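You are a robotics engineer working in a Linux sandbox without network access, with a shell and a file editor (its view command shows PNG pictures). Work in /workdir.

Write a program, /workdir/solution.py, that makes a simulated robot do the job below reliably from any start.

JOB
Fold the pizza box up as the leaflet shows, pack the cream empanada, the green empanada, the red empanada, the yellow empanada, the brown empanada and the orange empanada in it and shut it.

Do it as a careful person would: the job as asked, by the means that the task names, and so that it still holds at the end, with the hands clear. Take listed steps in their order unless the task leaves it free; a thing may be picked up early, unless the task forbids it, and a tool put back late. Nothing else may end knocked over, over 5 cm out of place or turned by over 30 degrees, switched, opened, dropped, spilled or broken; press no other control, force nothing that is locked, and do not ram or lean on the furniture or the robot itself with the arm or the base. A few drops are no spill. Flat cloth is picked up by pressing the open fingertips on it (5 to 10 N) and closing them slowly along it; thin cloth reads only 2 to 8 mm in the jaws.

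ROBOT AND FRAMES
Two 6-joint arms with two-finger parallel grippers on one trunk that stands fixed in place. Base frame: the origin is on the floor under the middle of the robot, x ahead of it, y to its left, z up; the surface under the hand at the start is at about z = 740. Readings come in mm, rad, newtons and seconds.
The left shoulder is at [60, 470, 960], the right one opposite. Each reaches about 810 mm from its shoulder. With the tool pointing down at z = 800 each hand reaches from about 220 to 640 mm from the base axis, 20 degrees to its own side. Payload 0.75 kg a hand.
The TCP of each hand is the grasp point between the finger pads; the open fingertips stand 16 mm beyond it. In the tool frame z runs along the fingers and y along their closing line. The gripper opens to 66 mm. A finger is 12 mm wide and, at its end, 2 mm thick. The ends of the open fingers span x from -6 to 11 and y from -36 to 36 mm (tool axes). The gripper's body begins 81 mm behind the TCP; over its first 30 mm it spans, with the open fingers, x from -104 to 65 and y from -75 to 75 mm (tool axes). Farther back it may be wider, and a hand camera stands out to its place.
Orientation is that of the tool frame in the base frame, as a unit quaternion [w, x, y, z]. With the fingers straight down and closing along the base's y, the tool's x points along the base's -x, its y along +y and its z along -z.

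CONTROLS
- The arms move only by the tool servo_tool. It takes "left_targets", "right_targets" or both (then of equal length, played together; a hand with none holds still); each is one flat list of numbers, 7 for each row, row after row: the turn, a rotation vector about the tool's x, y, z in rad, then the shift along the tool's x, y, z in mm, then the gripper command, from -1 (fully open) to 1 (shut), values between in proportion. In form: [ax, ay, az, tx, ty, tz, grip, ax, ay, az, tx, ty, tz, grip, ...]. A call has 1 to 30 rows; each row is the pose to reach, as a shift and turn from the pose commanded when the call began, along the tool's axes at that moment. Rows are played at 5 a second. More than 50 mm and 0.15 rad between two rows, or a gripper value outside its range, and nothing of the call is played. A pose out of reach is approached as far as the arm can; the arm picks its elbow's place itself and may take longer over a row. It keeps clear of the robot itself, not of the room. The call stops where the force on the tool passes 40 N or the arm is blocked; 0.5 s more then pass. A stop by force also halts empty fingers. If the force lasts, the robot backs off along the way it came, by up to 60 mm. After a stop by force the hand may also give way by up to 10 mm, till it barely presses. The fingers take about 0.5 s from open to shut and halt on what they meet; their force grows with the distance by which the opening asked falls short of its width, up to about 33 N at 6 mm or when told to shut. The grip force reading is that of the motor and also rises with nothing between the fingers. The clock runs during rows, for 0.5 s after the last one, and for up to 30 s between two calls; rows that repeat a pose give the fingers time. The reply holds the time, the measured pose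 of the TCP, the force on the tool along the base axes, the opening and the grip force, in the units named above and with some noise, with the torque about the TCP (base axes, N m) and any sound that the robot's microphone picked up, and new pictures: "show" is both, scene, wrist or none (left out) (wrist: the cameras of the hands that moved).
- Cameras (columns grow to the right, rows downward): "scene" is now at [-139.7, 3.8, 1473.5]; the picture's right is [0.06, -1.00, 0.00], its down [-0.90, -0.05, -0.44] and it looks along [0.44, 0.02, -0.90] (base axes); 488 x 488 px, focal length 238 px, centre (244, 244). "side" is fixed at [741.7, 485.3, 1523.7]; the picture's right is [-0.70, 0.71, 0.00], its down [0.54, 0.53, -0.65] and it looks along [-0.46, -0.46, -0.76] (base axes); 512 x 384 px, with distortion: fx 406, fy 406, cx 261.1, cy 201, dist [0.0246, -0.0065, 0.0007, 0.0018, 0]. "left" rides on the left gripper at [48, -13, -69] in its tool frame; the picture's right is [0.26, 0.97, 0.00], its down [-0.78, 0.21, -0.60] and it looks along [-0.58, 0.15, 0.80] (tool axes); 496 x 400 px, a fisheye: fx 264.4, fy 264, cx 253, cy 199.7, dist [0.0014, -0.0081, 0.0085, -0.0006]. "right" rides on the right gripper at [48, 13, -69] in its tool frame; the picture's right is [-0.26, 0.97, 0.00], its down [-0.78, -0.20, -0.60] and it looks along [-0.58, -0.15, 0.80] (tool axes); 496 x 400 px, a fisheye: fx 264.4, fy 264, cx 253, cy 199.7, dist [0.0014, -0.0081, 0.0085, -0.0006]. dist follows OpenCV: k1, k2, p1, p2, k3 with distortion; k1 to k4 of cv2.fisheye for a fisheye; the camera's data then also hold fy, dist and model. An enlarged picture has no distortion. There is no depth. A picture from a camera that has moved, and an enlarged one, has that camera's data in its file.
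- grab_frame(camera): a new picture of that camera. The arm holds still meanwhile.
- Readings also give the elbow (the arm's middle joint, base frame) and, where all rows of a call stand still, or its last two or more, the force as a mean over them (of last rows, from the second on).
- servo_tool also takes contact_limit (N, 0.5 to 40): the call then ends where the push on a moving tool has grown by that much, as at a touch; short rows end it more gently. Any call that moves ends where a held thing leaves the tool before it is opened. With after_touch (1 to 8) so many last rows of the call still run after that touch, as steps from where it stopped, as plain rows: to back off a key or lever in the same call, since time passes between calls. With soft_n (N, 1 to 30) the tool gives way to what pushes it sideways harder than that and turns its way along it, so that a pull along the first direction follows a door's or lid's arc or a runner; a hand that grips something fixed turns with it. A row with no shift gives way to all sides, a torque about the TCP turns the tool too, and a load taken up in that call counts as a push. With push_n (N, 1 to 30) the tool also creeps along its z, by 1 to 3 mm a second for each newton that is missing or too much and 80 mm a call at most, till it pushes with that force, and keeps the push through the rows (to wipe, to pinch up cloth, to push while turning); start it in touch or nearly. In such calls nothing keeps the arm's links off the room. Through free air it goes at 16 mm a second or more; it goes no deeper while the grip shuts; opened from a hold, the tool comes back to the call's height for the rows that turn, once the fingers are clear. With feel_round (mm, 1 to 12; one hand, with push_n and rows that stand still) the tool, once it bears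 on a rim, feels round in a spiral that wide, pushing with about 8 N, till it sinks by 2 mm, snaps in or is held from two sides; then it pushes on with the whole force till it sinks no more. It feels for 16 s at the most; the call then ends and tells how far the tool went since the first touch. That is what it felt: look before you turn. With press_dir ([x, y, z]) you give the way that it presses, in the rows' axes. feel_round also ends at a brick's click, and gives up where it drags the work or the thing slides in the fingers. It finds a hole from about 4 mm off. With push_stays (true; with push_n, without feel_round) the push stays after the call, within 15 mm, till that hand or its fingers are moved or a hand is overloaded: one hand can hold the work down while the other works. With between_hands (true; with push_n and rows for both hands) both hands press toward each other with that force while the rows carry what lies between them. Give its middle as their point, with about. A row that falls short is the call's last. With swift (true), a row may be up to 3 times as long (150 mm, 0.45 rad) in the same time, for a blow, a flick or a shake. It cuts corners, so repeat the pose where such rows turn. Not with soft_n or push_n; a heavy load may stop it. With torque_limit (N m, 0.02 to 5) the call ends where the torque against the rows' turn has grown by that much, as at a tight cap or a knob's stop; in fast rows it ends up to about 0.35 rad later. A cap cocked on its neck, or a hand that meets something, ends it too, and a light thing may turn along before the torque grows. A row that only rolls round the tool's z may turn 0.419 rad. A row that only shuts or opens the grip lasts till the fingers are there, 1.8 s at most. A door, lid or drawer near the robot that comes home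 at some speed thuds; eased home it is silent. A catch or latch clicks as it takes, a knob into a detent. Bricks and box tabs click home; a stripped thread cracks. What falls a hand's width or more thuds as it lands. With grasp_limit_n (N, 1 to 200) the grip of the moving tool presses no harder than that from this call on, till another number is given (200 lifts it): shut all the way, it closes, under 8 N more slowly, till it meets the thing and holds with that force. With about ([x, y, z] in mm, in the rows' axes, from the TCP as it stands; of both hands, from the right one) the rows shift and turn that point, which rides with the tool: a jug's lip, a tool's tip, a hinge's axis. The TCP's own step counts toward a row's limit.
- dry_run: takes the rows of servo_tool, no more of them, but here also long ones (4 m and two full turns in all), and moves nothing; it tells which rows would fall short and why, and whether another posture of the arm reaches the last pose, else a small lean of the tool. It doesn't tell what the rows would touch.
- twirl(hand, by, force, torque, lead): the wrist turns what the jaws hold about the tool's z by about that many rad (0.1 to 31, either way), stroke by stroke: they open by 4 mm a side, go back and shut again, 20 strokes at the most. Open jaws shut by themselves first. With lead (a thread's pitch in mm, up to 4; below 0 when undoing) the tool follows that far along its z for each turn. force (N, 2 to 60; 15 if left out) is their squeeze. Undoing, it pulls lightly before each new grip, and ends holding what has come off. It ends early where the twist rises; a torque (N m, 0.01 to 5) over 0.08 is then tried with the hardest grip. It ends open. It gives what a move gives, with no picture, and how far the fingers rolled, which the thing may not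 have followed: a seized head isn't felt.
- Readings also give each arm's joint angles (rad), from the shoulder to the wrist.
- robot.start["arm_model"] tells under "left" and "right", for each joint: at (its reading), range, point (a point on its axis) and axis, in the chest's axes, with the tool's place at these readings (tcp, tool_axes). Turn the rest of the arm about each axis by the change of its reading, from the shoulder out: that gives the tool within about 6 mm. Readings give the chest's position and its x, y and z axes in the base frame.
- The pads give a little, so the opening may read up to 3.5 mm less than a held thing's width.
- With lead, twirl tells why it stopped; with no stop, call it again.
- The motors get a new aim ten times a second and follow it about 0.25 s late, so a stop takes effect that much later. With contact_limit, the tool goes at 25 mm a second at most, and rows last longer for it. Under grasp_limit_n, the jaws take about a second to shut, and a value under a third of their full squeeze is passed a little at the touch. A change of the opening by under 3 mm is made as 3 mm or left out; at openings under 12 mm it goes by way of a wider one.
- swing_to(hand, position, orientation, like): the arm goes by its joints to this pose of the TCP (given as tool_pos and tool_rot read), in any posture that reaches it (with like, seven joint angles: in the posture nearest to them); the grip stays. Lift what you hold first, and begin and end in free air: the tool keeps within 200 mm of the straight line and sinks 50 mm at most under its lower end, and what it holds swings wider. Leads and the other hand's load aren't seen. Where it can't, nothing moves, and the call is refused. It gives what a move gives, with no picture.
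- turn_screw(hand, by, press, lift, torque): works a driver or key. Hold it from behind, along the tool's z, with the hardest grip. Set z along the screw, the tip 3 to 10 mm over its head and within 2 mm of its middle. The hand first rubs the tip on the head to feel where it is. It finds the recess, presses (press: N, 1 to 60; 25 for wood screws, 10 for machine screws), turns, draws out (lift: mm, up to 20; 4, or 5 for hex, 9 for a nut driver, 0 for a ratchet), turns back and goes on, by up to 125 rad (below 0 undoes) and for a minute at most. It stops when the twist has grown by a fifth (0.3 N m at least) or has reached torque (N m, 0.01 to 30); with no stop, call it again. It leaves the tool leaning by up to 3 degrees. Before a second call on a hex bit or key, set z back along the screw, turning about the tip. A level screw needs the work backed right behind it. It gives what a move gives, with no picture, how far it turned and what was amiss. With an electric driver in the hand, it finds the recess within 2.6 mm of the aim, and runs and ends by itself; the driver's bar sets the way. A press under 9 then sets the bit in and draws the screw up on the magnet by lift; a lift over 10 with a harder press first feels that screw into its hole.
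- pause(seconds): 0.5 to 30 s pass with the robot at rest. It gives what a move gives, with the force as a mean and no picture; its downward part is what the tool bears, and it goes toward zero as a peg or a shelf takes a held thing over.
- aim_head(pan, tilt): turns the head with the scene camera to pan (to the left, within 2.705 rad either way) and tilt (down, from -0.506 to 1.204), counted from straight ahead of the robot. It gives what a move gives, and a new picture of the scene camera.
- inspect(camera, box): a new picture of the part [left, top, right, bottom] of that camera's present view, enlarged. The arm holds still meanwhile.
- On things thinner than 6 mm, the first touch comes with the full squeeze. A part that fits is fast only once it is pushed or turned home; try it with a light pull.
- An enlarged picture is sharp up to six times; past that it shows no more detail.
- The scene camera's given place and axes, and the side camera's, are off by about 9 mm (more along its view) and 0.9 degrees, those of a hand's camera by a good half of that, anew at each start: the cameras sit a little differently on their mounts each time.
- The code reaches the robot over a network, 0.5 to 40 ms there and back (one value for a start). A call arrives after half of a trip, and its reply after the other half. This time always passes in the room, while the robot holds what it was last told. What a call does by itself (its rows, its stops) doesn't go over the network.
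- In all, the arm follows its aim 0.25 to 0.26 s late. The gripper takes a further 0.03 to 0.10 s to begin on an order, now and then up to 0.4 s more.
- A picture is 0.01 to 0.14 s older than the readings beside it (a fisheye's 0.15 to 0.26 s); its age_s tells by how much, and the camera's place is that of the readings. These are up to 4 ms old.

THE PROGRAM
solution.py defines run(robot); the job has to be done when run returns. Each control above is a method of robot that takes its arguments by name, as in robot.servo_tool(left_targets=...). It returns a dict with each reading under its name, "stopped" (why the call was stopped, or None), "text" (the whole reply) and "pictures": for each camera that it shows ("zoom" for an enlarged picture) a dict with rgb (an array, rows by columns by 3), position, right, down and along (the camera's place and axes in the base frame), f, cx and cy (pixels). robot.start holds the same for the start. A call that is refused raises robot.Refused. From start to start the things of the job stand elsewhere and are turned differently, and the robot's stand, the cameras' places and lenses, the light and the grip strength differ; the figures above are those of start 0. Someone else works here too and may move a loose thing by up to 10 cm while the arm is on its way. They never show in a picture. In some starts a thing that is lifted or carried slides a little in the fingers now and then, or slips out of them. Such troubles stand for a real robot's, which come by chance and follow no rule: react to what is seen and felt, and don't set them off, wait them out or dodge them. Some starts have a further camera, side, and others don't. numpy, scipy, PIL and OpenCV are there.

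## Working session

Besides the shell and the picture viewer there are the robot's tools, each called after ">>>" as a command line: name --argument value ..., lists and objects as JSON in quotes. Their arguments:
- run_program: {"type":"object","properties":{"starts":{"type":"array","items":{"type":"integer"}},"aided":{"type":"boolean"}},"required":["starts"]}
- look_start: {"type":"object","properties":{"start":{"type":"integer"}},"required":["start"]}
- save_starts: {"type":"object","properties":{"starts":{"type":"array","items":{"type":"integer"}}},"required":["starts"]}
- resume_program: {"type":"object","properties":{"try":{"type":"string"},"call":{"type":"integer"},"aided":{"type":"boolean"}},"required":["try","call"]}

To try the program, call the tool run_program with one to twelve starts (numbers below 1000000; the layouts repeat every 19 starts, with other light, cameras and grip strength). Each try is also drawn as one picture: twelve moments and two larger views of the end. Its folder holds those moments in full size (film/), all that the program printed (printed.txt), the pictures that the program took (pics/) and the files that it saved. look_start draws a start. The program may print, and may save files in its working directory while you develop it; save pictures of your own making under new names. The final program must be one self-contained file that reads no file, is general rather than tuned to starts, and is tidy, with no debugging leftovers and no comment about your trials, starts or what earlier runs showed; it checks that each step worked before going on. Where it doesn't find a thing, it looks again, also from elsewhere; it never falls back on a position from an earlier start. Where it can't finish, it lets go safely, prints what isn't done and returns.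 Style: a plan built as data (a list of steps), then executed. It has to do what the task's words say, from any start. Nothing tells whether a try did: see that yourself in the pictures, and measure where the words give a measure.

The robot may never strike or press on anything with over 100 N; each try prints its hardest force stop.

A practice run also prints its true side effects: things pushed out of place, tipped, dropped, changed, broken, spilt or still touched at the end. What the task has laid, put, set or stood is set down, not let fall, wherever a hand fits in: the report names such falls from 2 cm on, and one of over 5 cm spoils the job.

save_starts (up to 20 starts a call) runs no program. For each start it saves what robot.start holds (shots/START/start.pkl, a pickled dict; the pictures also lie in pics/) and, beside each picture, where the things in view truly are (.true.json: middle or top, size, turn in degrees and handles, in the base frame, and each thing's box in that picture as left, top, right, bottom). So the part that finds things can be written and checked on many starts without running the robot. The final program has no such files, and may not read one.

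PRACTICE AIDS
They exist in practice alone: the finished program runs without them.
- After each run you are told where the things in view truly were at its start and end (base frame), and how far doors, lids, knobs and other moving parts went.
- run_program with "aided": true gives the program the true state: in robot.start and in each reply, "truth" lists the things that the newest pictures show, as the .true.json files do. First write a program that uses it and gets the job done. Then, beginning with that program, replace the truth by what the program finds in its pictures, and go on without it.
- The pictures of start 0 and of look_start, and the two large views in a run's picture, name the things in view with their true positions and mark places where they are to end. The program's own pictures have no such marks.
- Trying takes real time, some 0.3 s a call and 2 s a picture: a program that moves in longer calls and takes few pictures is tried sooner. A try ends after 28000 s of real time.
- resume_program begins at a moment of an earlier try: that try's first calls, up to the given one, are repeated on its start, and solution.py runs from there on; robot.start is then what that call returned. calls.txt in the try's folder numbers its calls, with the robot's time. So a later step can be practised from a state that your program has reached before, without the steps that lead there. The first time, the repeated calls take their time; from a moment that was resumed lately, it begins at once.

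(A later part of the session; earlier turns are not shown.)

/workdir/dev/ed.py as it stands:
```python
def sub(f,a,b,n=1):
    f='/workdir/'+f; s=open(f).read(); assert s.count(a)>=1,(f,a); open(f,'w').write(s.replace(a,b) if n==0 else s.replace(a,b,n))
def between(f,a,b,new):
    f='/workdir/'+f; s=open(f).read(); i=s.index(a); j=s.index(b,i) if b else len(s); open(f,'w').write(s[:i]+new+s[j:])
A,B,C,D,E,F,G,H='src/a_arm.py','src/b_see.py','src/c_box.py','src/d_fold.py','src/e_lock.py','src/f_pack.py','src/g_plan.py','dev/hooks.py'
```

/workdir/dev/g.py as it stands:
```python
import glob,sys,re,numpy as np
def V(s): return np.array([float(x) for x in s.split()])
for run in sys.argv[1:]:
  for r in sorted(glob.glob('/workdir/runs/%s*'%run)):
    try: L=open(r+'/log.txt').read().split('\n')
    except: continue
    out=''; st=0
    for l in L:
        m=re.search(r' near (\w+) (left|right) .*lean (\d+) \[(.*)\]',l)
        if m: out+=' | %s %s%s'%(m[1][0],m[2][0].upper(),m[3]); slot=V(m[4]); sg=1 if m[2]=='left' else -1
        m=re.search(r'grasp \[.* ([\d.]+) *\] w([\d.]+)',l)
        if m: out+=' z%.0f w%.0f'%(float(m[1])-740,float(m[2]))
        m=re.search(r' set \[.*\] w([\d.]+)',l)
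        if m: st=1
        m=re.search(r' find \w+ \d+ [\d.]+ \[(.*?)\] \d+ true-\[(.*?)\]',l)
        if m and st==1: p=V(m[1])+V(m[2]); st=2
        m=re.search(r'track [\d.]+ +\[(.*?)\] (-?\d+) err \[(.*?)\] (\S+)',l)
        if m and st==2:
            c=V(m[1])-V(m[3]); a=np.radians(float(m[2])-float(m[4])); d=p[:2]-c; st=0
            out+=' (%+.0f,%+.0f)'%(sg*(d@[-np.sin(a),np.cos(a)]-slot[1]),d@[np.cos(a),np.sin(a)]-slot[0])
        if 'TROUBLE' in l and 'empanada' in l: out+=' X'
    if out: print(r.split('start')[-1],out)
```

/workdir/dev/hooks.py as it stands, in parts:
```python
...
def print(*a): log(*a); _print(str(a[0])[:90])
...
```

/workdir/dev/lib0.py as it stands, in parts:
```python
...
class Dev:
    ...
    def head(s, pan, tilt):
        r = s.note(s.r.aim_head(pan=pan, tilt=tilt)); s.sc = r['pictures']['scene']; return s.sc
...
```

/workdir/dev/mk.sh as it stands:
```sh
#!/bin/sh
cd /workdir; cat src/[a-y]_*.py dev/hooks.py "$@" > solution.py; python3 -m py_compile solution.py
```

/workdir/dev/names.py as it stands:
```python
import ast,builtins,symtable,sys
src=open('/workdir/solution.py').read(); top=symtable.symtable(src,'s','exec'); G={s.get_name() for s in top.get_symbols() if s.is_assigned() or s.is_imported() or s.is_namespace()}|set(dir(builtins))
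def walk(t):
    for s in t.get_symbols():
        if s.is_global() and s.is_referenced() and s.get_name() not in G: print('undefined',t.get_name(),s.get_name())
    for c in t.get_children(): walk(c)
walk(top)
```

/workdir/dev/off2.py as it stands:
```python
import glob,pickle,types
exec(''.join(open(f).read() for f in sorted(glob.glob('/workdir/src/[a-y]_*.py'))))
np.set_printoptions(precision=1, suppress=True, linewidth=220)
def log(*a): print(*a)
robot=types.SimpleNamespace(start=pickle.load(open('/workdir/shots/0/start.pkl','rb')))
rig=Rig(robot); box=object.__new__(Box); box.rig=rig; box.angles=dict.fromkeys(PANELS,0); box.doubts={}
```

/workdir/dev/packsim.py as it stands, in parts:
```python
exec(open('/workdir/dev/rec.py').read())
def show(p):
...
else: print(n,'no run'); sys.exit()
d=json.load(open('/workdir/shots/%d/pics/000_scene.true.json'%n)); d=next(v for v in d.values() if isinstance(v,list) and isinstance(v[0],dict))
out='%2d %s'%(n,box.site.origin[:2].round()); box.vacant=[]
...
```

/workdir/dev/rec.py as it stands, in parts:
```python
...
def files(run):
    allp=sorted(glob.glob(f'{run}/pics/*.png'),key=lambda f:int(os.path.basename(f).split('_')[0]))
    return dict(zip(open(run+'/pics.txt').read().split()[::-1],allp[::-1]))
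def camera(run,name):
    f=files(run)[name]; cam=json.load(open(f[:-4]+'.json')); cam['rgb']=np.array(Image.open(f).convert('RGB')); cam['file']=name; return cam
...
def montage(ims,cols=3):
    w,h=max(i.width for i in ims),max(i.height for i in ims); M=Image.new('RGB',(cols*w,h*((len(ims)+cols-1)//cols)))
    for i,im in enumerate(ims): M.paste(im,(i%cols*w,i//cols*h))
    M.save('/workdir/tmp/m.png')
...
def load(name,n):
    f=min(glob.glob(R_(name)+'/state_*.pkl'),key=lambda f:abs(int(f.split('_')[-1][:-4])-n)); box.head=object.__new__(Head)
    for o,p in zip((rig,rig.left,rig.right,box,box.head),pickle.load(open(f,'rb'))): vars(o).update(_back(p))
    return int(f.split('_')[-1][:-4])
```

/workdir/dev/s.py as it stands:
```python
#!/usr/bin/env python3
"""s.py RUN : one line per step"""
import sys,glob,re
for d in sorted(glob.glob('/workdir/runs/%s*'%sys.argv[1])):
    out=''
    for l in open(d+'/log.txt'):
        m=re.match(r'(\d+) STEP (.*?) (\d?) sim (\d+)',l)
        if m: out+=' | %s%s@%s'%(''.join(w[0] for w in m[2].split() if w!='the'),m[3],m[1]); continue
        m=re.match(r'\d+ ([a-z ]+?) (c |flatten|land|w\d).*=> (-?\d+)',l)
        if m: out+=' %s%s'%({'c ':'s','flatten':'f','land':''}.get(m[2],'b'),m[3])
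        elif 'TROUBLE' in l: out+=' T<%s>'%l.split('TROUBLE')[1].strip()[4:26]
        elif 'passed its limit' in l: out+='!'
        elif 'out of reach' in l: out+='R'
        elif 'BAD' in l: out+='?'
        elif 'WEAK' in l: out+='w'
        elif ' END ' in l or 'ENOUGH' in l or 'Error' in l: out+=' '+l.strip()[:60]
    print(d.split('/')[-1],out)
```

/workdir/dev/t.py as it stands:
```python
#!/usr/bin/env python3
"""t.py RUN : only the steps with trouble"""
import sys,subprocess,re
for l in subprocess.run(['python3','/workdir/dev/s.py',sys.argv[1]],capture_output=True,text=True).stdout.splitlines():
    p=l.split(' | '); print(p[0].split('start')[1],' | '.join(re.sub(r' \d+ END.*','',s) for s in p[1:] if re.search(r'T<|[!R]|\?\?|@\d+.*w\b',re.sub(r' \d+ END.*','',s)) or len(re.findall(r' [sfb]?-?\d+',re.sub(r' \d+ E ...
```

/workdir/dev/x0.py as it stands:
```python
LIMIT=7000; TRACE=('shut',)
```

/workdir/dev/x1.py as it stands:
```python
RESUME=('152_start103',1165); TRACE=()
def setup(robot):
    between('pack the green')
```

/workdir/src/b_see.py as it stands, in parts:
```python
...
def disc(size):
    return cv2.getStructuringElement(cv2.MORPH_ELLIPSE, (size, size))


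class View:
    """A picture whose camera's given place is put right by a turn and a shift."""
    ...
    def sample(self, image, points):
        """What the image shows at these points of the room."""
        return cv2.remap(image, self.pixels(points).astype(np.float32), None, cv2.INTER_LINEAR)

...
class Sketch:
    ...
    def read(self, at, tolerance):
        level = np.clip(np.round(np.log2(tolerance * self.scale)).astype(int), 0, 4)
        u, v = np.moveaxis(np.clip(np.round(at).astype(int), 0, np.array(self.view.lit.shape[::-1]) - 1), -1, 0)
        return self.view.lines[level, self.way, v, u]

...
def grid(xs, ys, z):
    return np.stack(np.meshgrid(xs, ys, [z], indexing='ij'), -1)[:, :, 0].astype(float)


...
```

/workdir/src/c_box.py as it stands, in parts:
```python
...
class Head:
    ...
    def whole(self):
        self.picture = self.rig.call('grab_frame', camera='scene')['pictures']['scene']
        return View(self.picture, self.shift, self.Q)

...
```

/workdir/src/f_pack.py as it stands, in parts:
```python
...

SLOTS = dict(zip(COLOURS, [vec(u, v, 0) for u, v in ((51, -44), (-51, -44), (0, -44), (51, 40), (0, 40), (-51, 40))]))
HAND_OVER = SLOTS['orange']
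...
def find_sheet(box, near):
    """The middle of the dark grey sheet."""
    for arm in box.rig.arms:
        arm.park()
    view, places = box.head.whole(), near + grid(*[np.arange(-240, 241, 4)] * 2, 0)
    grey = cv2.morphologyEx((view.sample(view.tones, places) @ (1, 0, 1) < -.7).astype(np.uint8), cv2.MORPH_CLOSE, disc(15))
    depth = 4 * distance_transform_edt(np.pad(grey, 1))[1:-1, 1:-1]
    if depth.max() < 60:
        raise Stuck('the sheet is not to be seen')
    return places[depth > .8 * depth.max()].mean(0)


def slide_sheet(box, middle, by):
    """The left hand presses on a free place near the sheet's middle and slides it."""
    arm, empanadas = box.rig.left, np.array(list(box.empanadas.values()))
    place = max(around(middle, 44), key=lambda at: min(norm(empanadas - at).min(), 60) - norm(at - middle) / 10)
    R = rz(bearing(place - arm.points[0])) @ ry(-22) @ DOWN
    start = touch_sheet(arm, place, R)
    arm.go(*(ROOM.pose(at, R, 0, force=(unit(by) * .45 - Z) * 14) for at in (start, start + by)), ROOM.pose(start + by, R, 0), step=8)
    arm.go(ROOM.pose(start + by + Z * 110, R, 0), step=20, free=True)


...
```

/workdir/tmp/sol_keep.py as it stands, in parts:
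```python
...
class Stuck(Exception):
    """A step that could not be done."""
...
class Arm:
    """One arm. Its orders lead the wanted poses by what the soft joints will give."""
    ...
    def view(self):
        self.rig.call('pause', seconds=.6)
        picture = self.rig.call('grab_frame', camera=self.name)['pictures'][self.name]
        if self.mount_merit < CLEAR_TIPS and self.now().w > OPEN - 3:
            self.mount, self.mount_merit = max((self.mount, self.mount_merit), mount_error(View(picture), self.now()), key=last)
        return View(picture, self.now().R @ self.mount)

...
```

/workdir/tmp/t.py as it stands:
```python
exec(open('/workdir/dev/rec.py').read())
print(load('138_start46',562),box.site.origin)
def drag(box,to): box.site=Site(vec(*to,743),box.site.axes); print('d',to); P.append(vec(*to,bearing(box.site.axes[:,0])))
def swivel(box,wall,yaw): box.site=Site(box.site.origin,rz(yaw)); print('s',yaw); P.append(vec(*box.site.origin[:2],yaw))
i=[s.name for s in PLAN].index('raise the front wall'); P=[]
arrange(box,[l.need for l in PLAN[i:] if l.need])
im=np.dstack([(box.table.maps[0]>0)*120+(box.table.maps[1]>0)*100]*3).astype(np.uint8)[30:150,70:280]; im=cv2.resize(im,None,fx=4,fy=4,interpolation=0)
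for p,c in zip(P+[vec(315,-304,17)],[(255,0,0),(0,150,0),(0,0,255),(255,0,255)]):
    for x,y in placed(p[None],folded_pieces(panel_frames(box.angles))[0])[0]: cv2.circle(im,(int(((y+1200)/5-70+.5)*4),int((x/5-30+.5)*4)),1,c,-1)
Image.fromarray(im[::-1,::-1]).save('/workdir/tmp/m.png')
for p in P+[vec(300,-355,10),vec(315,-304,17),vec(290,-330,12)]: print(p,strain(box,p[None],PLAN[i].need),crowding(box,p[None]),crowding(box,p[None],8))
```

```bash
cd /workdir; python3 dev/g.py 154; cat > /tmp/a.py <<'EOF'
exec(open('/workdir/dev/rec.py').read())
Arm.park=lambda s:None; ims=[]
for run in sorted(glob.glob('/workdir/runs/152_*')+glob.glob('/workdir/runs/147_*')):
    n=int(run.split('start')[-1])%19; d=json.load(open('/workdir/shots/%d/pics/000_scene.true.json'%n)); d=next(v for v in d.values() if isinstance(v,list) and isinstance(v[0],dict))
    es=[t['centre'] for t in d if t['name']=='empanada']
    if len(es)<6: continue
    c=np.mean(es,0); c[2]=744; load(run.split('/')[-1],400)
    name=max([k for k in files(run) if 'scene' in k],key=lambda k:int(k.split('_')[0])); box.head.whole=lambda:View(camera(run,name),box.head.shift,box.head.Q)
    v=box.head.whole(); P=c+grid(*[np.arange(-240,241,4)]*2,0); T=v.sample(v.tones,P)
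    try: r=(find_sheet(box,c+(30,-30,6))-c)[:2].round()
    except Stuck: r='none'
    print(n,r,np.median(T[45:75,45:75].reshape(-1,3),0).round(1),end=' ')
    ims.append(Image.fromarray(np.vstack([v.sample(v.rgb,P),np.repeat(((T@(1,0,1)<-.7)*255).astype(np.uint8)[...,None],3,2)])))
montage(ims,10)
EOF
python3 /tmp/a.py
```

```text
103  | g R42 z4 w35 (-9,+6) | r R0 z3 w34 (+4,+0) | y R30 z4 w33 (-0,+4) | b R0 z3 w33 (+2,-0) | o R20 z9 w35 (+4,+2)
9 none [-0.5 -0.1 -0. ] 11 [-19.  52.] [-0.5 -0.1 -0.1] 12 [-8.  0.] [-0.8 -0.1 -0.2] 13 [-19.   0.] [-0.4 -0.1 -0.2] 14 [-16.   0.] [-0.9 -0.1 -0.2] 15 [-20. -19.] [-0.8 -0.1 -0.1] 17 [11. 22.] [-0.7 -0.  -0.1] 18 [-13.   4.] [-0.6 -0.1 -0.1] 0 [-27.   9.] [-0.8 -0.1 -0.2] 4 [-8. -7.] [-0.8 -0.1 -0.1] 7 [-7. -4.] [-0.8 -0.1 -0.1] 16 [-9. -5.] [-0.6 -0.2 -0.2] 6 [ 4. -5.] [-0.7 -0.1 -0.1] 8 [-5. 40.] [-0.7 -0.  -0.1] 9 [-9. -6.] [-0.7 -0.1 -0.1] 10 [-18.  -2.] [-0.6 -0.1 -0.2] 13 [-3. 16.] [-0.4 -0.1 -0.1] 14 [-17.   6.] [-0.7 -0.1 -0.1] 17 [-7.  2.] [-0.8 -0.1 -0.2] 0 [-42.  10.] [-0.7 -0.1 -0.2] 1 [-2. 29.] [-0.7 -0.1 -0.1] 2 [-12.  -1.] [-0.8 -0.1 -0.2] 3 [-30.  24.] [-0.5 -0.1 -0.1] 4 [-22. -34.] [-0.6 -0.1 -0.1] 
```

View /workdir/tmp/m.png

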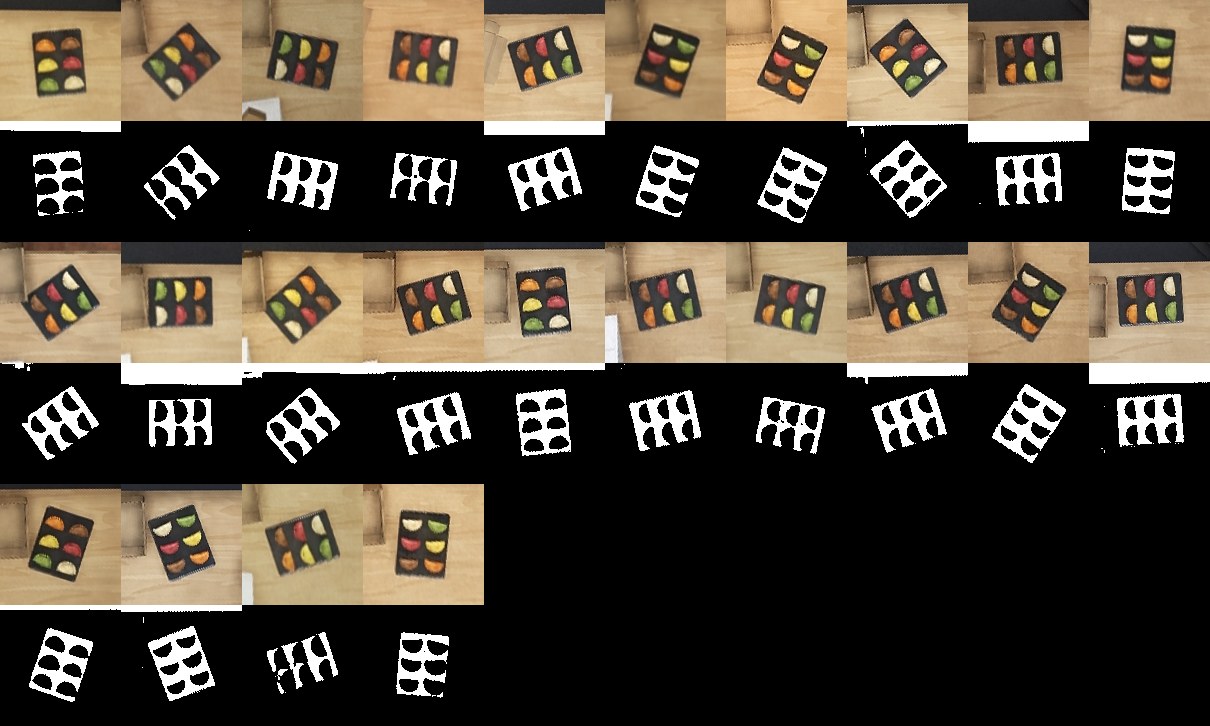

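```bash
cd /workdir; cat > /tmp/e.py <<'EOF'
exec(open('dev/ed.py').read())
between(F,"    grey = cv2.morphologyEx((view.sample(view.tones, places) @","def slide_sheet",'''    grey = cv2.morphologyEx((view.sample(view.tones, places) @ (1, 0, 1) < -.62).astype(np.uint8), cv2.MORPH_CLOSE, disc(3))
    for outline in cv2.findContours(grey, cv2.RETR_EXTERNAL, cv2.CHAIN_APPROX_SIMPLE)[0]:
        (column, row), size, _ = cv2.minAreaRect(outline * 4)
        if 170 < min(size) and max(size) < 310:
            return places[0, 0] + (row, column, 0)
    raise Stuck('the sheet is not to be seen')


''')
sub(F,"((51, -44), (-51, -44), (0, -44), (51, 40), (0, 40), (-51, 40))","((51, -49), (-51, -49), (0, -49), (51, 42), (0, 42), (-51, 42))")
EOF
python3 /tmp/e.py; sh dev/mk.sh dev/x1.py; sed -i 's/,np.median(T.*round(1),end/,end/' /tmp/a.py; python3 /tmp/a.py; echo; python3 dev/t.py 152 | cut -c1-200 | head -40
```

```text
9 [ 2. -7.] 11 [-1. -3.] 12 [-8. -1.] 13 [-13.  -1.] 14 [-13.   1.] 15 [-4.  5.] 17 [12. 22.] 18 [-13.   3.] 0 [-12.   0.] 4 [-8. -7.] 7 [-5. -3.] 16 [-7. -7.] 6 [ 4. -5.] 8 [-3. 41.] 9 [-8. -6.] 10 [-17.  -2.] 13 [ 1. 14.] 14 [-14.   3.] 17 [-5.  2.] 0 [-17.   0.] 1 [-6.  1.] 2 [-10.  -1.] 3 none 4 [-7. -6.] 
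101  rfs@80 s28!?! f36! f84 | rns@279 s33 f59 f80 f89 | rfw@552? T<front wall does not st> | sl@1110???
103  rns@306 s31 f62 f74 f82 f81 f82 T<near side does not sta> | tnbei@476RRRRR 45RRRRRR 65 | bbwu@859 T<back crease has not gi> | pge@1165 T<green empanada is not > | pge1@1173 T<green empanada is no
104  rfs@81 s25 s36 f75 f88 | rns@248 s22 s40 f68 f75 f79 f83 | pbe@1018 T<brown empanada is not > | sl@1093???
105  rfs@129 s32 f68! f88 | rfw@565 T<front wall does not st> | rfwo@656??? | sl@1146???
108  rfs@130 s31!! f61 f83 | rns@304 s32 f64 f69 f73 f89 | sl@1325???
109  rfs@150 s28 f60! f85 | sns@259! s29 | rns@290! s26 s50 f73 f90 | tnbei@735ww T<box is not where it wa> | tnbei1@755w | fnwi@939! f84 f105 | sl@1259??
112  rns@239 s34 f62 f70 f84 | poe@976 T<orange empanada is out> | poe1@978 T<orange empanada is out> | poe2@981 T<orange empanada is out> | poe3@984 T<orange empanada is out>R
95  lfbe@18! s4 s18 | rfs@102 s29 f62 f77! f94 | rns@287 s28 f64 f78 f90 | tnbei@399RR 68
96  sl@947??
97  rfs@94 s27!! f84 | rns@249 s22 s50 f60 f70 f84
98  rns@254 s34 f63 f73 f75R f77 T<near side does not sta> | rns1@372RRRR | pce@924 T<cream empanada is not > | pce1@934 T<cream empanada is not > | pce2@946 T<cream empanada is not > | pce3@958 T<cre
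99  rfwo@520! | sl@974???
```

```bash
cd /workdir; sed -i 's/@ (1, 0, 1) < -.62).astype(np.uint8), cv2.MORPH_CLOSE, disc(3))/@ (1, 0, 1) < -.58).astype(np.uint8), cv2.MORPH_CLOSE, disc(7))/' src/f_pack.py; sh dev/mk.sh dev/x0.py; python3 /tmp/a.py; python3 dev/names.py
```

```text
9 [ 3. -7.] 11 [-1. -2.] 12 [-8. -7.] 13 [-14.  -0.] 14 [-13.   1.] 15 [-4.  5.] 17 [12. 22.] 18 [-9. -3.] 0 [-12.   0.] 4 [-7. -7.] 7 [-5. -3.] 16 [-7. -6.] 6 [ 5. -5.] 8 [-4. 41.] 9 [-7. -6.] 10 [-16.  -4.] 13 [ 1. 13.] 14 [-13.  -1.] 17 [-15. -14.] 0 [-17.   0.] 1 [-7.  0.] 2 [-10.  -1.] 3 [-14.  -1.] 4 [-7. -6.] undefined pick_up SLOT
```

>>> run_program --starts '[100,102,106,107,110,111,113,117,122,127,128,131]' --aided true

```text
start 100: the program ran to its end; ended at 1605 s after 1087 calls; force stops 0; side effects: none; picture: runs/155_start100/film.png
truly, at the start (base frame, mm): pizza box middle [477.0, -319.0, 741.0], turned 142.0 degrees; empanada middle [405.0, 211.0, 754.0], turned -143.0 degrees; pizza box inside top [476.0, -320.0, 743.0], turned 142.0 degrees; empanada middle [487.0, 264.0, 754.0], turned -153.0 degrees; empanada middle [447.0, 145.0, 754.0], turned -150.0 degrees; empanada middle [530.0, 199.0, 754.0], turned -140.0 degrees; empanada middle [490.0, 80.0, 754.0], turned -142.0 degrees; empanada middle [572.0, 134.0, 754.0], turned -151.0 degrees; pizza box right side middle [378.0, -242.0, 741.0], turned to 0.0 degrees (shut 90.0, open 0.0); pizza box right front ear middle [459.0, -137.0, 741.0], turned to 0.0 degrees (shut 90.0, open 0.0); baking sheet middle [488.0, 173.0, 744.0], turned -147.0 degrees; pizza box right back ear middle [298.0, -344.0, 741.0], turned to 0.0 degrees (shut 90.0, open 0.0); pizza box front wall middle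 [557.0, -215.0, 741.0], turned to -0.0 degrees (shut 90.0, open 0.0); pizza box wall top middle [574.0, -194.0, 741.0], turned to 0.0 degrees (shut 90.0, open 0.0); pizza box inner wall middle [591.0, -172.0, 741.0], turned to 0.0 degrees (shut 90.0, open 0.0); pizza box back wall middle [397.0, -422.0, 741.0], turned to -0.0 degrees (shut 90.0, open 0.0)
truly, at the end (base frame, mm): pizza box middle [332.0, -82.0, 741.0], turned -175.0 degrees; empanada middle [389.0, -126.0, 753.0], turned -84.0 degrees; pizza box inside top [332.0, -83.0, 743.0], turned -175.0 degrees; empanada middle [289.0, -136.0, 753.0], turned 94.0 degrees; empanada middle [338.0, -135.0, 753.0], turned -87.0 degrees; empanada middle [380.0, -35.0, 753.0], turned -86.0 degrees; empanada middle [330.0, -37.0, 753.0], turned -85.0 degrees; empanada middle [279.0, -41.0, 753.0], turned 97.0 degrees; baking sheet middle [488.0, 174.0, 744.0], turned -147.0 degrees; right succulent trough middle [635.0, 585.0, 798.0], turned -90.0 degrees; pizza box wall top middle [324.0, 22.0, 790.0], turned to 82.9 degrees (shut 90.0, open 0.0)
truly, parts that move: pizza box right side turns from 90 (shut) to 0 (open) degrees: 0 at the start, -0.1 to 159.5 on the way, 90 at the end; pizza box right front ear turns from 90 (shut) to 0 (open) degrees: 0 at the start, -72.4 to 145.2 on the way, 89.6 at the end; pizza box right back ear turns from 90 (shut) to 0 (open) degrees: 0 at the start, -72.5 to 172 on the way, 89.4 at the end; pizza box front wall turns from 90 (shut) to 0 (open) degrees: -0 at the start, -7.3 to 91.3 on the way, 89.4 at the end; pizza box wall top turns from 90 (shut) to 0 (open) degrees: 0 at the start, -0.1 to 84.9 on the way, 82.9 at the end; pizza box inner wall turns from 90 (shut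) to 0 (open) degrees: 0 at the start, 0 to 134.7 on the way, 96.2 at the end; pizza box back wall turns from 90 (shut) to 0 (open) degrees: -0 at the start, -4.4 to 90.6 on the way, 87.5 at the end; pizza box lid flap turns from 90 (shut) to 0 (open) degrees: 0 at the start, 0 to 117.1 on the way, 85.4 at the end
1 troubles

start 102: the program ran to its end; ended at 1718 s after 1145 calls; force stops 0; side effects: none; picture: runs/155_start102/film.png
truly, at the start (base frame, mm): pizza box middle [482.0, -236.0, 741.0], turned -160.0 degrees; empanada middle [377.0, 183.0, 754.0], turned -141.0 degrees; pizza box inside top [483.0, -237.0, 743.0], turned -160.0 degrees; empanada middle [458.0, 239.0, 754.0], turned -151.0 degrees; empanada middle [421.0, 119.0, 754.0], turned -148.0 degrees; empanada middle [503.0, 175.0, 754.0], turned -138.0 degrees; empanada middle [466.0, 55.0, 754.0], turned -140.0 degrees; empanada middle [547.0, 111.0, 754.0], turned -149.0 degrees; pizza box right front ear middle [318.0, -155.0, 741.0], turned to -0.0 degrees (shut 90.0, open 0.0); pizza box wall top middle [427.0, -87.0, 741.0], turned to 0.0 degrees (shut 90.0, open 0.0); pizza box front wall middle [437.0, -113.0, 741.0], turned to -0.0 degrees (shut 90.0, open 0.0); pizza box inner wall middle [418.0, -62.0, 741.0], turned to 0.0 degrees (shut 90.0, open 0.0); pizza box right side middle [364.0, -279.0, 741.0], turned to 0.0 degrees (shut 90.0, open 0.0); baking sheet middle [461.0, 148.0, 744.0], turned -145.0 degrees; pizza box left front ear middle [554.0, -68.0, 741.0], turned to -0.0 degrees (shut 90.0, open 0.0); pizza box right back ear middle [410.0, -401.0, 741.0], turned to 0.0 degrees (shut 90.0, open 0.0)
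truly, at the end (base frame, mm): pizza box middle [328.0, -120.0, 741.0], turned -170.0 degrees; empanada middle [386.0, -157.0, 753.0], turned 102.0 degrees; pizza box inside top [328.0, -121.0, 743.0], turned -170.0 degrees; empanada middle [290.0, -179.0, 753.0], turned 96.0 degrees; empanada middle [339.0, -166.0, 753.0], turned -88.0 degrees; empanada middle [376.0, -70.0, 753.0], turned -81.0 degrees; empanada middle [321.0, -77.0, 753.0], turned -94.0 degrees; empanada middle [270.0, -86.0, 753.0], turned 113.0 degrees; baking sheet middle [461.0, 149.0, 744.0], turned -145.0 degrees
truly, parts that move: pizza box right front ear turns from 90 (shut) to 0 (open) degrees: -0 at the start, -37.3 to 145.5 on the way, 89.6 at the end; pizza box wall top turns from 90 (shut) to 0 (open) degrees: 0 at the start, -0.7 to 84 on the way, 82.4 at the end; pizza box front wall turns from 90 (shut) to 0 (open) degrees: -0 at the start, -3.9 to 90.6 on the way, 89.5 at the end; pizza box inner wall turns from 90 (shut) to 0 (open) degrees: 0 at the start, 0 to 139 on the way, 96.7 at the end; pizza box right side turns from 90 (shut) to 0 (open) degrees: 0 at the start, -0.1 to 150.7 on the way, 89.6 at the end; pizza box left front ear turns from 90 (shut) to 0 (open) degrees: -0 at the start, -37 to 138.9 on the way, 89.6 at the end; pizza box right back ear turns from 90 (shut) to 0 (open) degrees: 0 at the start, -38 to 172 on the way, 89.4 at the end; pizza box left side turns from 90 (shut) to 0 (open) degrees: 0 at the start, -0.1 to 150.8 on the way, 89.6 at the end
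0 troubles

start 106: the program ran to its end; ended at 1680 s after 1129 calls; force stops 1, the hardest at 40 N; side effects: none; picture: runs/155_start106/film.png
truly, at the start (base frame, mm): pizza box middle [366.0, -149.0, 741.0], turned 178.0 degrees; empanada middle [599.0, 167.0, 754.0], turned 46.0 degrees; pizza box inside top [366.0, -151.0, 743.0], turned 178.0 degrees; empanada middle [526.0, 101.0, 754.0], turned 36.0 degrees; empanada middle [547.0, 225.0, 754.0], turned 39.0 degrees; empanada middle [473.0, 159.0, 754.0], turned 49.0 degrees; empanada middle [495.0, 283.0, 754.0], turned 47.0 degrees; empanada middle [422.0, 218.0, 754.0], turned 38.0 degrees; pizza box front wall middle [372.0, -19.0, 741.0], turned to -0.0 degrees (shut 90.0, open 0.0); pizza box wall top middle [373.0, 9.0, 741.0], turned to 0.0 degrees (shut 90.0, open 0.0); pizza box inner wall middle [374.0, 35.0, 741.0], turned to 0.0 degrees (shut 90.0, open 0.0); pizza box right front ear middle [246.0, -12.0, 741.0], turned to -0.0 degrees (shut 90.0, open 0.0); pizza box right side middle [240.0, -144.0, 741.0], turned to 0.0 degrees (shut 90.0, open 0.0); pizza box left front ear middle [497.0, -23.0, 741.0], turned to -0.0 degrees (shut 90.0, open 0.0); pizza box left side middle [491.0, -155.0, 741.0], turned to 0.0 degrees (shut 90.0, open 0.0); pizza box back wall middle [360.0, -280.0, 741.0], turned to -0.0 degrees (shut 90.0, open 0.0)
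truly, at the end (base frame, mm): pizza box middle [337.0, -86.0, 741.0], turned -175.0 degrees; empanada middle [394.0, -134.0, 753.0], turned -81.0 degrees; pizza box inside top [337.0, -88.0, 743.0], turned -175.0 degrees; empanada middle [295.0, -139.0, 753.0], turned -77.0 degrees; empanada middle [345.0, -138.0, 753.0], turned -85.0 degrees; empanada middle [384.0, -38.0, 753.0], turned 99.0 degrees; empanada middle [337.0, -40.0, 753.0], turned 95.0 degrees; empanada middle [285.0, -42.0, 753.0], turned 93.0 degrees; right succulent trough middle [485.0, 635.0, 798.0], turned -90.0 degrees; baking sheet middle [513.0, 195.0, 744.0], turned 43.0 degrees
truly, parts that move: pizza box front wall turns from 90 (shut) to 0 (open) degrees: -0 at the start, -3.2 to 93.3 on the way, 89.5 at the end; pizza box wall top turns from 90 (shut) to 0 (open) degrees: 0 at the start, -0.1 to 82.9 on the way, 82.2 at the end; pizza box inner wall turns from 90 (shut) to 0 (open) degrees: 0 at the start, 0 to 133.9 on the way, 97.2 at the end; pizza box right front ear turns from 90 (shut) to 0 (open) degrees: -0 at the start, -22.7 to 147.6 on the way, 89.6 at the end; pizza box right side turns from 90 (shut) to 0 (open) degrees: 0 at the start, -0.1 to 145.7 on the way, 89.6 at the end; pizza box left front ear turns from 90 (shut) to 0 (open) degrees: -0 at the start, -22.8 to 134.6 on the way, 89.6 at the end; pizza box left side turns from 90 (shut) to 0 (open) degrees: 0 at the start, -0.1 to 146.2 on the way, 89.6 at the end; pizza box back wall turns from 90 (shut) to 0 (open) degrees: -0 at the start, -2.8 to 90.5 on the way, 87.5 at the end
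2 troubles

start 107: the program ran to its end; ended at 1728 s after 1167 calls; force stops 1, the hardest at 40 N; side effects: none; picture: runs/155_start107/film.png
truly, at the start (base frame, mm): pizza box middle [453.0, -266.0, 741.0], turned 166.0 degrees; empanada middle [552.0, 11.0, 754.0], turned -8.0 degrees; pizza box inside top [453.0, -268.0, 743.0], turned 166.0 degrees; empanada middle [455.0, 31.0, 754.0], turned -18.0 degrees; empanada middle [568.0, 88.0, 754.0], turned -15.0 degrees; empanada middle [471.0, 108.0, 754.0], turned -5.0 degrees; empanada middle [583.0, 164.0, 754.0], turned -7.0 degrees; empanada middle [487.0, 184.0, 754.0], turned -16.0 degrees; pizza box right front ear middle [363.0, -107.0, 741.0], turned to -0.0 degrees (shut 90.0, open 0.0); pizza box right side middle [331.0, -236.0, 741.0], turned to 0.0 degrees (shut 90.0, open 0.0); pizza box front wall middle [485.0, -139.0, 741.0], turned to -0.0 degrees (shut 90.0, open 0.0); pizza box wall top middle [491.0, -113.0, 741.0], turned to 0.0 degrees (shut 90.0, open 0.0); pizza box inner wall middle [498.0, -87.0, 741.0], turned to 0.0 degrees (shut 90.0, open 0.0); baking sheet middle [519.0, 96.0, 744.0], turned -12.0 degrees; pizza box right back ear middle [300.0, -362.0, 741.0], turned to 0.0 degrees (shut 90.0, open 0.0); pizza box back wall middle [422.0, -393.0, 741.0], turned to -0.0 degrees (shut 90.0, open 0.0)
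truly, at the end (base frame, mm): pizza box middle [319.0, -148.0, 741.0], turned -172.0 degrees; empanada middle [376.0, -188.0, 753.0], turned -78.0 degrees; pizza box inside top [320.0, -149.0, 743.0], turned -172.0 degrees; empanada middle [275.0, -193.0, 753.0], turned 78.0 degrees; empanada middle [328.0, -196.0, 753.0], turned -78.0 degrees; empanada middle [369.0, -103.0, 753.0], turned -82.0 degrees; empanada middle [314.0, -110.0, 753.0], turned -81.0 degrees; empanada middle [264.0, -115.0, 753.0], turned -80.0 degrees; right succulent trough middle [635.0, 585.0, 798.0], turned -90.0 degrees
truly, parts that move: pizza box right front ear turns from 90 (shut) to 0 (open) degrees: -0 at the start, -29.9 to 143.7 on the way, 89.6 at the end; pizza box right side turns from 90 (shut) to 0 (open) degrees: 0 at the start, -0.1 to 148.3 on the way, 89.5 at the end; pizza box front wall turns from 90 (shut) to 0 (open) degrees: -0 at the start, -4.6 to 90.7 on the way, 89.5 at the end; pizza box wall top turns from 90 (shut) to 0 (open) degrees: 0 at the start, -0.2 to 83.8 on the way, 82 at the end; pizza box inner wall turns from 90 (shut) to 0 (open) degrees: 0 at the start, 0 to 139.4 on the way, 97.1 at the end; pizza box right back ear turns from 90 (shut) to 0 (open) degrees: 0 at the start, -29.3 to 172 on the way, 89.5 at the end; pizza box back wall turns from 90 (shut) to 0 (open) degrees: -0 at the start, -8.4 to 90.6 on the way, 87.5 at the end; pizza box left front ear turns from 90 (shut) to 0 (open) degrees: -0 at the start, -38.6 to 138.4 on the way, 89.6 at the end
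0 troubles

start 110: the program ran to its end; ended at 1092 s after 725 calls; force stops 1, the hardest at 40 N; side effects: none; picture: runs/155_start110/film.png
truly, at the start (base frame, mm): pizza box middle [461.0, -187.0, 741.0], turned 173.0 degrees; empanada middle [414.0, 131.0, 754.0], turned -107.0 degrees; pizza box inside top [461.0, -189.0, 743.0], turned 173.0 degrees; empanada middle [449.0, 224.0, 754.0], turned -117.0 degrees; empanada middle [487.0, 104.0, 754.0], turned -114.0 degrees; empanada middle [522.0, 196.0, 754.0], turned -104.0 degrees; empanada middle [560.0, 76.0, 754.0], turned -106.0 degrees; empanada middle [595.0, 169.0, 754.0], turned -115.0 degrees; pizza box right side middle [337.0, -173.0, 741.0], turned to 0.0 degrees (shut 90.0, open 0.0); pizza box right front ear middle [352.0, -41.0, 741.0], turned to -0.0 degrees (shut 90.0, open 0.0); pizza box front wall middle [476.0, -57.0, 741.0], turned to -0.0 degrees (shut 90.0, open 0.0); pizza box right back ear middle [322.0, -302.0, 741.0], turned to 0.0 degrees (shut 90.0, open 0.0); pizza box wall top middle [479.0, -30.0, 741.0], turned to 0.0 degrees (shut 90.0, open 0.0); baking sheet middle [503.0, 151.0, 744.0], turned -111.0 degrees; pizza box inner wall middle [482.0, -3.0, 741.0], turned to 0.0 degrees (shut 90.0, open 0.0); pizza box back wall middle [447.0, -317.0, 741.0], turned to -0.0 degrees (shut 90.0, open 0.0)
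truly, at the end (base frame, mm): pizza box middle [379.0, -283.0, 742.0], turned -166.0 degrees; empanada middle [414.0, 131.0, 754.0], turned -107.0 degrees; pizza box inside top [379.0, -285.0, 743.0], turned -166.0 degrees; empanada middle [449.0, 224.0, 754.0], turned -117.0 degrees; empanada middle [487.0, 104.0, 754.0], turned -114.0 degrees; empanada middle [522.0, 197.0, 754.0], turned -104.0 degrees; empanada middle [560.0, 77.0, 754.0], turned -106.0 degrees; empanada middle [595.0, 169.0, 754.0], turned -115.0 degrees; pizza box right lid wing middle [327.0, -563.0, 742.0], turned to 0.2 degrees (shut 90.0, open 0.0); pizza box lid middle [439.0, -532.0, 741.0], turned to 0.0 degrees (shut 90.0, open 0.0); pizza box right back ear middle [329.0, -410.0, 768.0], turned to 73.4 degrees (shut 90.0, open 0.0); pizza box lid flap middle [468.0, -650.0, 742.0], turned to 0.3 degrees (shut 90.0, open 0.0); pizza box back wall middle [410.0, -411.0, 741.0], turned to -0.0 degrees (shut 90.0, open 0.0); pizza box left lid wing middle [553.0, -508.0, 742.0], turned to 0.1 degrees (shut 90.0, open 0.0); pizza box left back ear middle [483.0, -375.0, 768.0], turned to 67.9 degrees (shut 90.0, open 0.0); baking sheet middle [503.0, 151.0, 744.0], turned -111.0 degrees
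truly, parts that move: pizza box right side turns from 90 (shut) to 0 (open) degrees: 0 at the start, -0.1 to 148.4 on the way, 83.6 at the end; pizza box right front ear turns from 90 (shut) to 0 (open) degrees: -0 at the start, -35.7 to 147.8 on the way, 82.3 at the end; pizza box front wall turns from 90 (shut) to 0 (open) degrees: -0 at the start, -0.3 to 90.8 on the way, 51.7 at the end; pizza box right back ear turns from 90 (shut) to 0 (open) degrees: 0 at the start, -34.8 to 145.7 on the way, 73.4 at the end; pizza box wall top turns from 90 (shut) to 0 (open) degrees: 0 at the start, -0.2 to 77.9 on the way, 37.3 at the end; pizza box inner wall turns from 90 (shut) to 0 (open) degrees: 0 at the start, 0 to 137.8 on the way, 71.7 at the end; pizza box back wall turns from 90 (shut) to 0 (open) degrees: -0 at the start, -5.8 to 6 on the way, -0 at the end; pizza box left side turns from 90 (shut) to 0 (open) degrees: 0 at the start, 0 to 144.8 on the way, 83.4 at the end
Stopped, because the front wall has fallen back. Not done: roll the front wall over; tuck 
4 troubles

start 111: the program ran to its end; ended at 1661 s after 1128 calls; force stops 4, the hardest at 54 N; side effects: none; picture: runs/155_start111/film.png
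truly, at the start (base frame, mm): pizza box middle [378.0, -296.0, 741.0], turned 151.0 degrees; empanada middle [421.0, 47.0, 754.0], turned 6.0 degrees; pizza box inside top [377.0, -298.0, 743.0], turned 151.0 degrees; empanada middle [323.0, 44.0, 754.0], turned -4.0 degrees; empanada middle [419.0, 125.0, 754.0], turned -1.0 degrees; empanada middle [320.0, 122.0, 754.0], turned 9.0 degrees; empanada middle [416.0, 203.0, 754.0], turned 7.0 degrees; empanada middle [318.0, 200.0, 754.0], turned -2.0 degrees; baking sheet middle [370.0, 122.0, 744.0], turned 2.0 degrees; pizza box right front ear middle [332.0, -120.0, 741.0], turned to -0.0 degrees (shut 90.0, open 0.0); pizza box right side middle [268.0, -236.0, 741.0], turned to 0.0 degrees (shut 90.0, open 0.0); pizza box front wall middle [441.0, -182.0, 741.0], turned to -0.0 degrees (shut 90.0, open 0.0); pizza box wall top middle [454.0, -158.0, 741.0], turned to 0.0 degrees (shut 90.0, open 0.0); pizza box inner wall middle [467.0, -134.0, 741.0], turned to 0.0 degrees (shut 90.0, open 0.0); pizza box right back ear middle [206.0, -350.0, 741.0], turned to 0.0 degrees (shut 90.0, open 0.0)
truly, at the end (base frame, mm): pizza box middle [338.0, -139.0, 741.0], turned -174.0 degrees; empanada middle [392.0, -186.0, 753.0], turned 102.0 degrees; pizza box inside top [338.0, -141.0, 743.0], turned -174.0 degrees; empanada middle [292.0, -195.0, 753.0], turned -84.0 degrees; empanada middle [343.0, -189.0, 753.0], turned 98.0 degrees; empanada middle [386.0, -96.0, 753.0], turned 95.0 degrees; empanada middle [335.0, -98.0, 753.0], turned -83.0 degrees; empanada middle [286.0, -106.0, 753.0], turned 99.0 degrees; baking sheet middle [370.0, 122.0, 744.0], turned 2.0 degrees; right succulent trough middle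 [535.0, 635.0, 798.0], turned -90.0 degrees
truly, parts that move: pizza box right front ear turns from 90 (shut) to 0 (open) degrees: -0 at the start, -24.9 to 146.9 on the way, 89.6 at the end; pizza box right side turns from 90 (shut) to 0 (open) degrees: 0 at the start, -0.1 to 145 on the way, 89.6 at the end; pizza box front wall turns from 90 (shut) to 0 (open) degrees: -0 at the start, -6.7 to 90.6 on the way, 89.4 at the end; pizza box wall top turns from 90 (shut) to 0 (open) degrees: 0 at the start, -0.1 to 83.2 on the way, 82.8 at the end; pizza box inner wall turns from 90 (shut) to 0 (open) degrees: 0 at the start, 0 to 124.2 on the way, 96.3 at the end; pizza box right back ear turns from 90 (shut) to 0 (open) degrees: 0 at the start, -24.4 to 172 on the way, 89.4 at the end; pizza box back wall turns from 90 (shut) to 0 (open) degrees: -0 at the start, -8.1 to 90.6 on the way, 87.5 at the end; pizza box left lid wing turns from 90 (shut) to 0 (open) degrees: 0 at the start, 0 to 153.1 on the way, 88.6 at the end
0 troubles

start 113: the program ran to its end; ended at 1872 s after 1282 calls; force stops 2, the hardest at 40 N; side effects: none; picture: runs/155_start113/film.png
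truly, at the start (base frame, mm): pizza box middle [383.0, -314.0, 741.0], turned 170.0 degrees; empanada middle [460.0, 176.0, 754.0], turned 135.0 degrees; pizza box inside top [383.0, -316.0, 743.0], turned 170.0 degrees; empanada middle [524.0, 101.0, 754.0], turned 125.0 degrees; empanada middle [401.0, 126.0, 754.0], turned 128.0 degrees; empanada middle [465.0, 50.0, 754.0], turned 138.0 degrees; empanada middle [341.0, 75.0, 754.0], turned 136.0 degrees; empanada middle [405.0, 0.0, 754.0], turned 127.0 degrees; baking sheet middle [434.0, 89.0, 744.0], turned 131.0 degrees; pizza box front wall middle [405.0, -185.0, 741.0], turned to -0.0 degrees (shut 90.0, open 0.0); pizza box wall top middle [410.0, -158.0, 741.0], turned to 0.0 degrees (shut 90.0, open 0.0); pizza box inner wall middle [414.0, -132.0, 741.0], turned to 0.0 degrees (shut 90.0, open 0.0); pizza box left front ear middle [529.0, -205.0, 741.0], turned to -0.0 degrees (shut 90.0, open 0.0); pizza box right front ear middle [282.0, -162.0, 741.0], turned to -0.0 degrees (shut 90.0, open 0.0); pizza box left side middle [507.0, -336.0, 741.0], turned to 0.0 degrees (shut 90.0, open 0.0); pizza box right side middle [259.0, -293.0, 741.0], turned to 0.0 degrees (shut 90.0, open 0.0)
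truly, at the end (base frame, mm): pizza box middle [328.0, -199.0, 741.0], turned -174.0 degrees; empanada middle [385.0, -244.0, 753.0], turned 100.0 degrees; pizza box inside top [328.0, -201.0, 743.0], turned -174.0 degrees; empanada middle [282.0, -254.0, 753.0], turned 98.0 degrees; empanada middle [331.0, -248.0, 753.0], turned 97.0 degrees; empanada middle [378.0, -153.0, 753.0], turned 94.0 degrees; empanada middle [323.0, -163.0, 753.0], turned 95.0 degrees; empanada middle [273.0, -163.0, 753.0], turned -82.0 degrees; right succulent trough middle [485.0, 535.0, 798.0], turned -90.0 degrees; pizza box right back ear middle [264.0, -309.0, 766.0], turned to 89.6 degrees (shut 90.0, open 0.0); pizza box back wall middle [339.0, -306.0, 766.0], turned to 87.5 degrees (shut 90.0, open 0.0); baking sheet middle [435.0, 90.0, 744.0], turned 130.0 degrees; pizza box left back ear middle [413.0, -295.0, 766.0], turned to 89.5 degrees (shut 90.0, open 0.0)
truly, parts that move: pizza box front wall turns from 90 (shut) to 0 (open) degrees: -0 at the start, -4.5 to 92.7 on the way, 89.6 at the end; pizza box wall top turns from 90 (shut) to 0 (open) degrees: 0 at the start, -0.3 to 80 on the way, 77.6 at the end; pizza box inner wall turns from 90 (shut) to 0 (open) degrees: 0 at the start, 0 to 139.3 on the way, 101.5 at the end; pizza box left front ear turns from 90 (shut) to 0 (open) degrees: -0 at the start, -27.6 to 139 on the way, 89.6 at the end; pizza box right front ear turns from 90 (shut) to 0 (open) degrees: -0 at the start, -23.3 to 144.3 on the way, 89.6 at the end; pizza box left side turns from 90 (shut) to 0 (open) degrees: 0 at the start, -0.1 to 147.7 on the way, 89.6 at the end; pizza box right side turns from 90 (shut) to 0 (open) degrees: 0 at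 the start, -0.1 to 145.9 on the way, 89.6 at the end; pizza box lid turns from 90 (shut) to 0 (open) degrees: 0 at the start, -3.9 to 94.4 on the way, 94.4 at the end
1 troubles

start 117: the program ran to its end; ended at 1273 s after 854 calls; force stops 0; side effects: pz cream was dropped, not set down; empanada was let fall 5 cm into its place; picture: runs/155_start117/film.png
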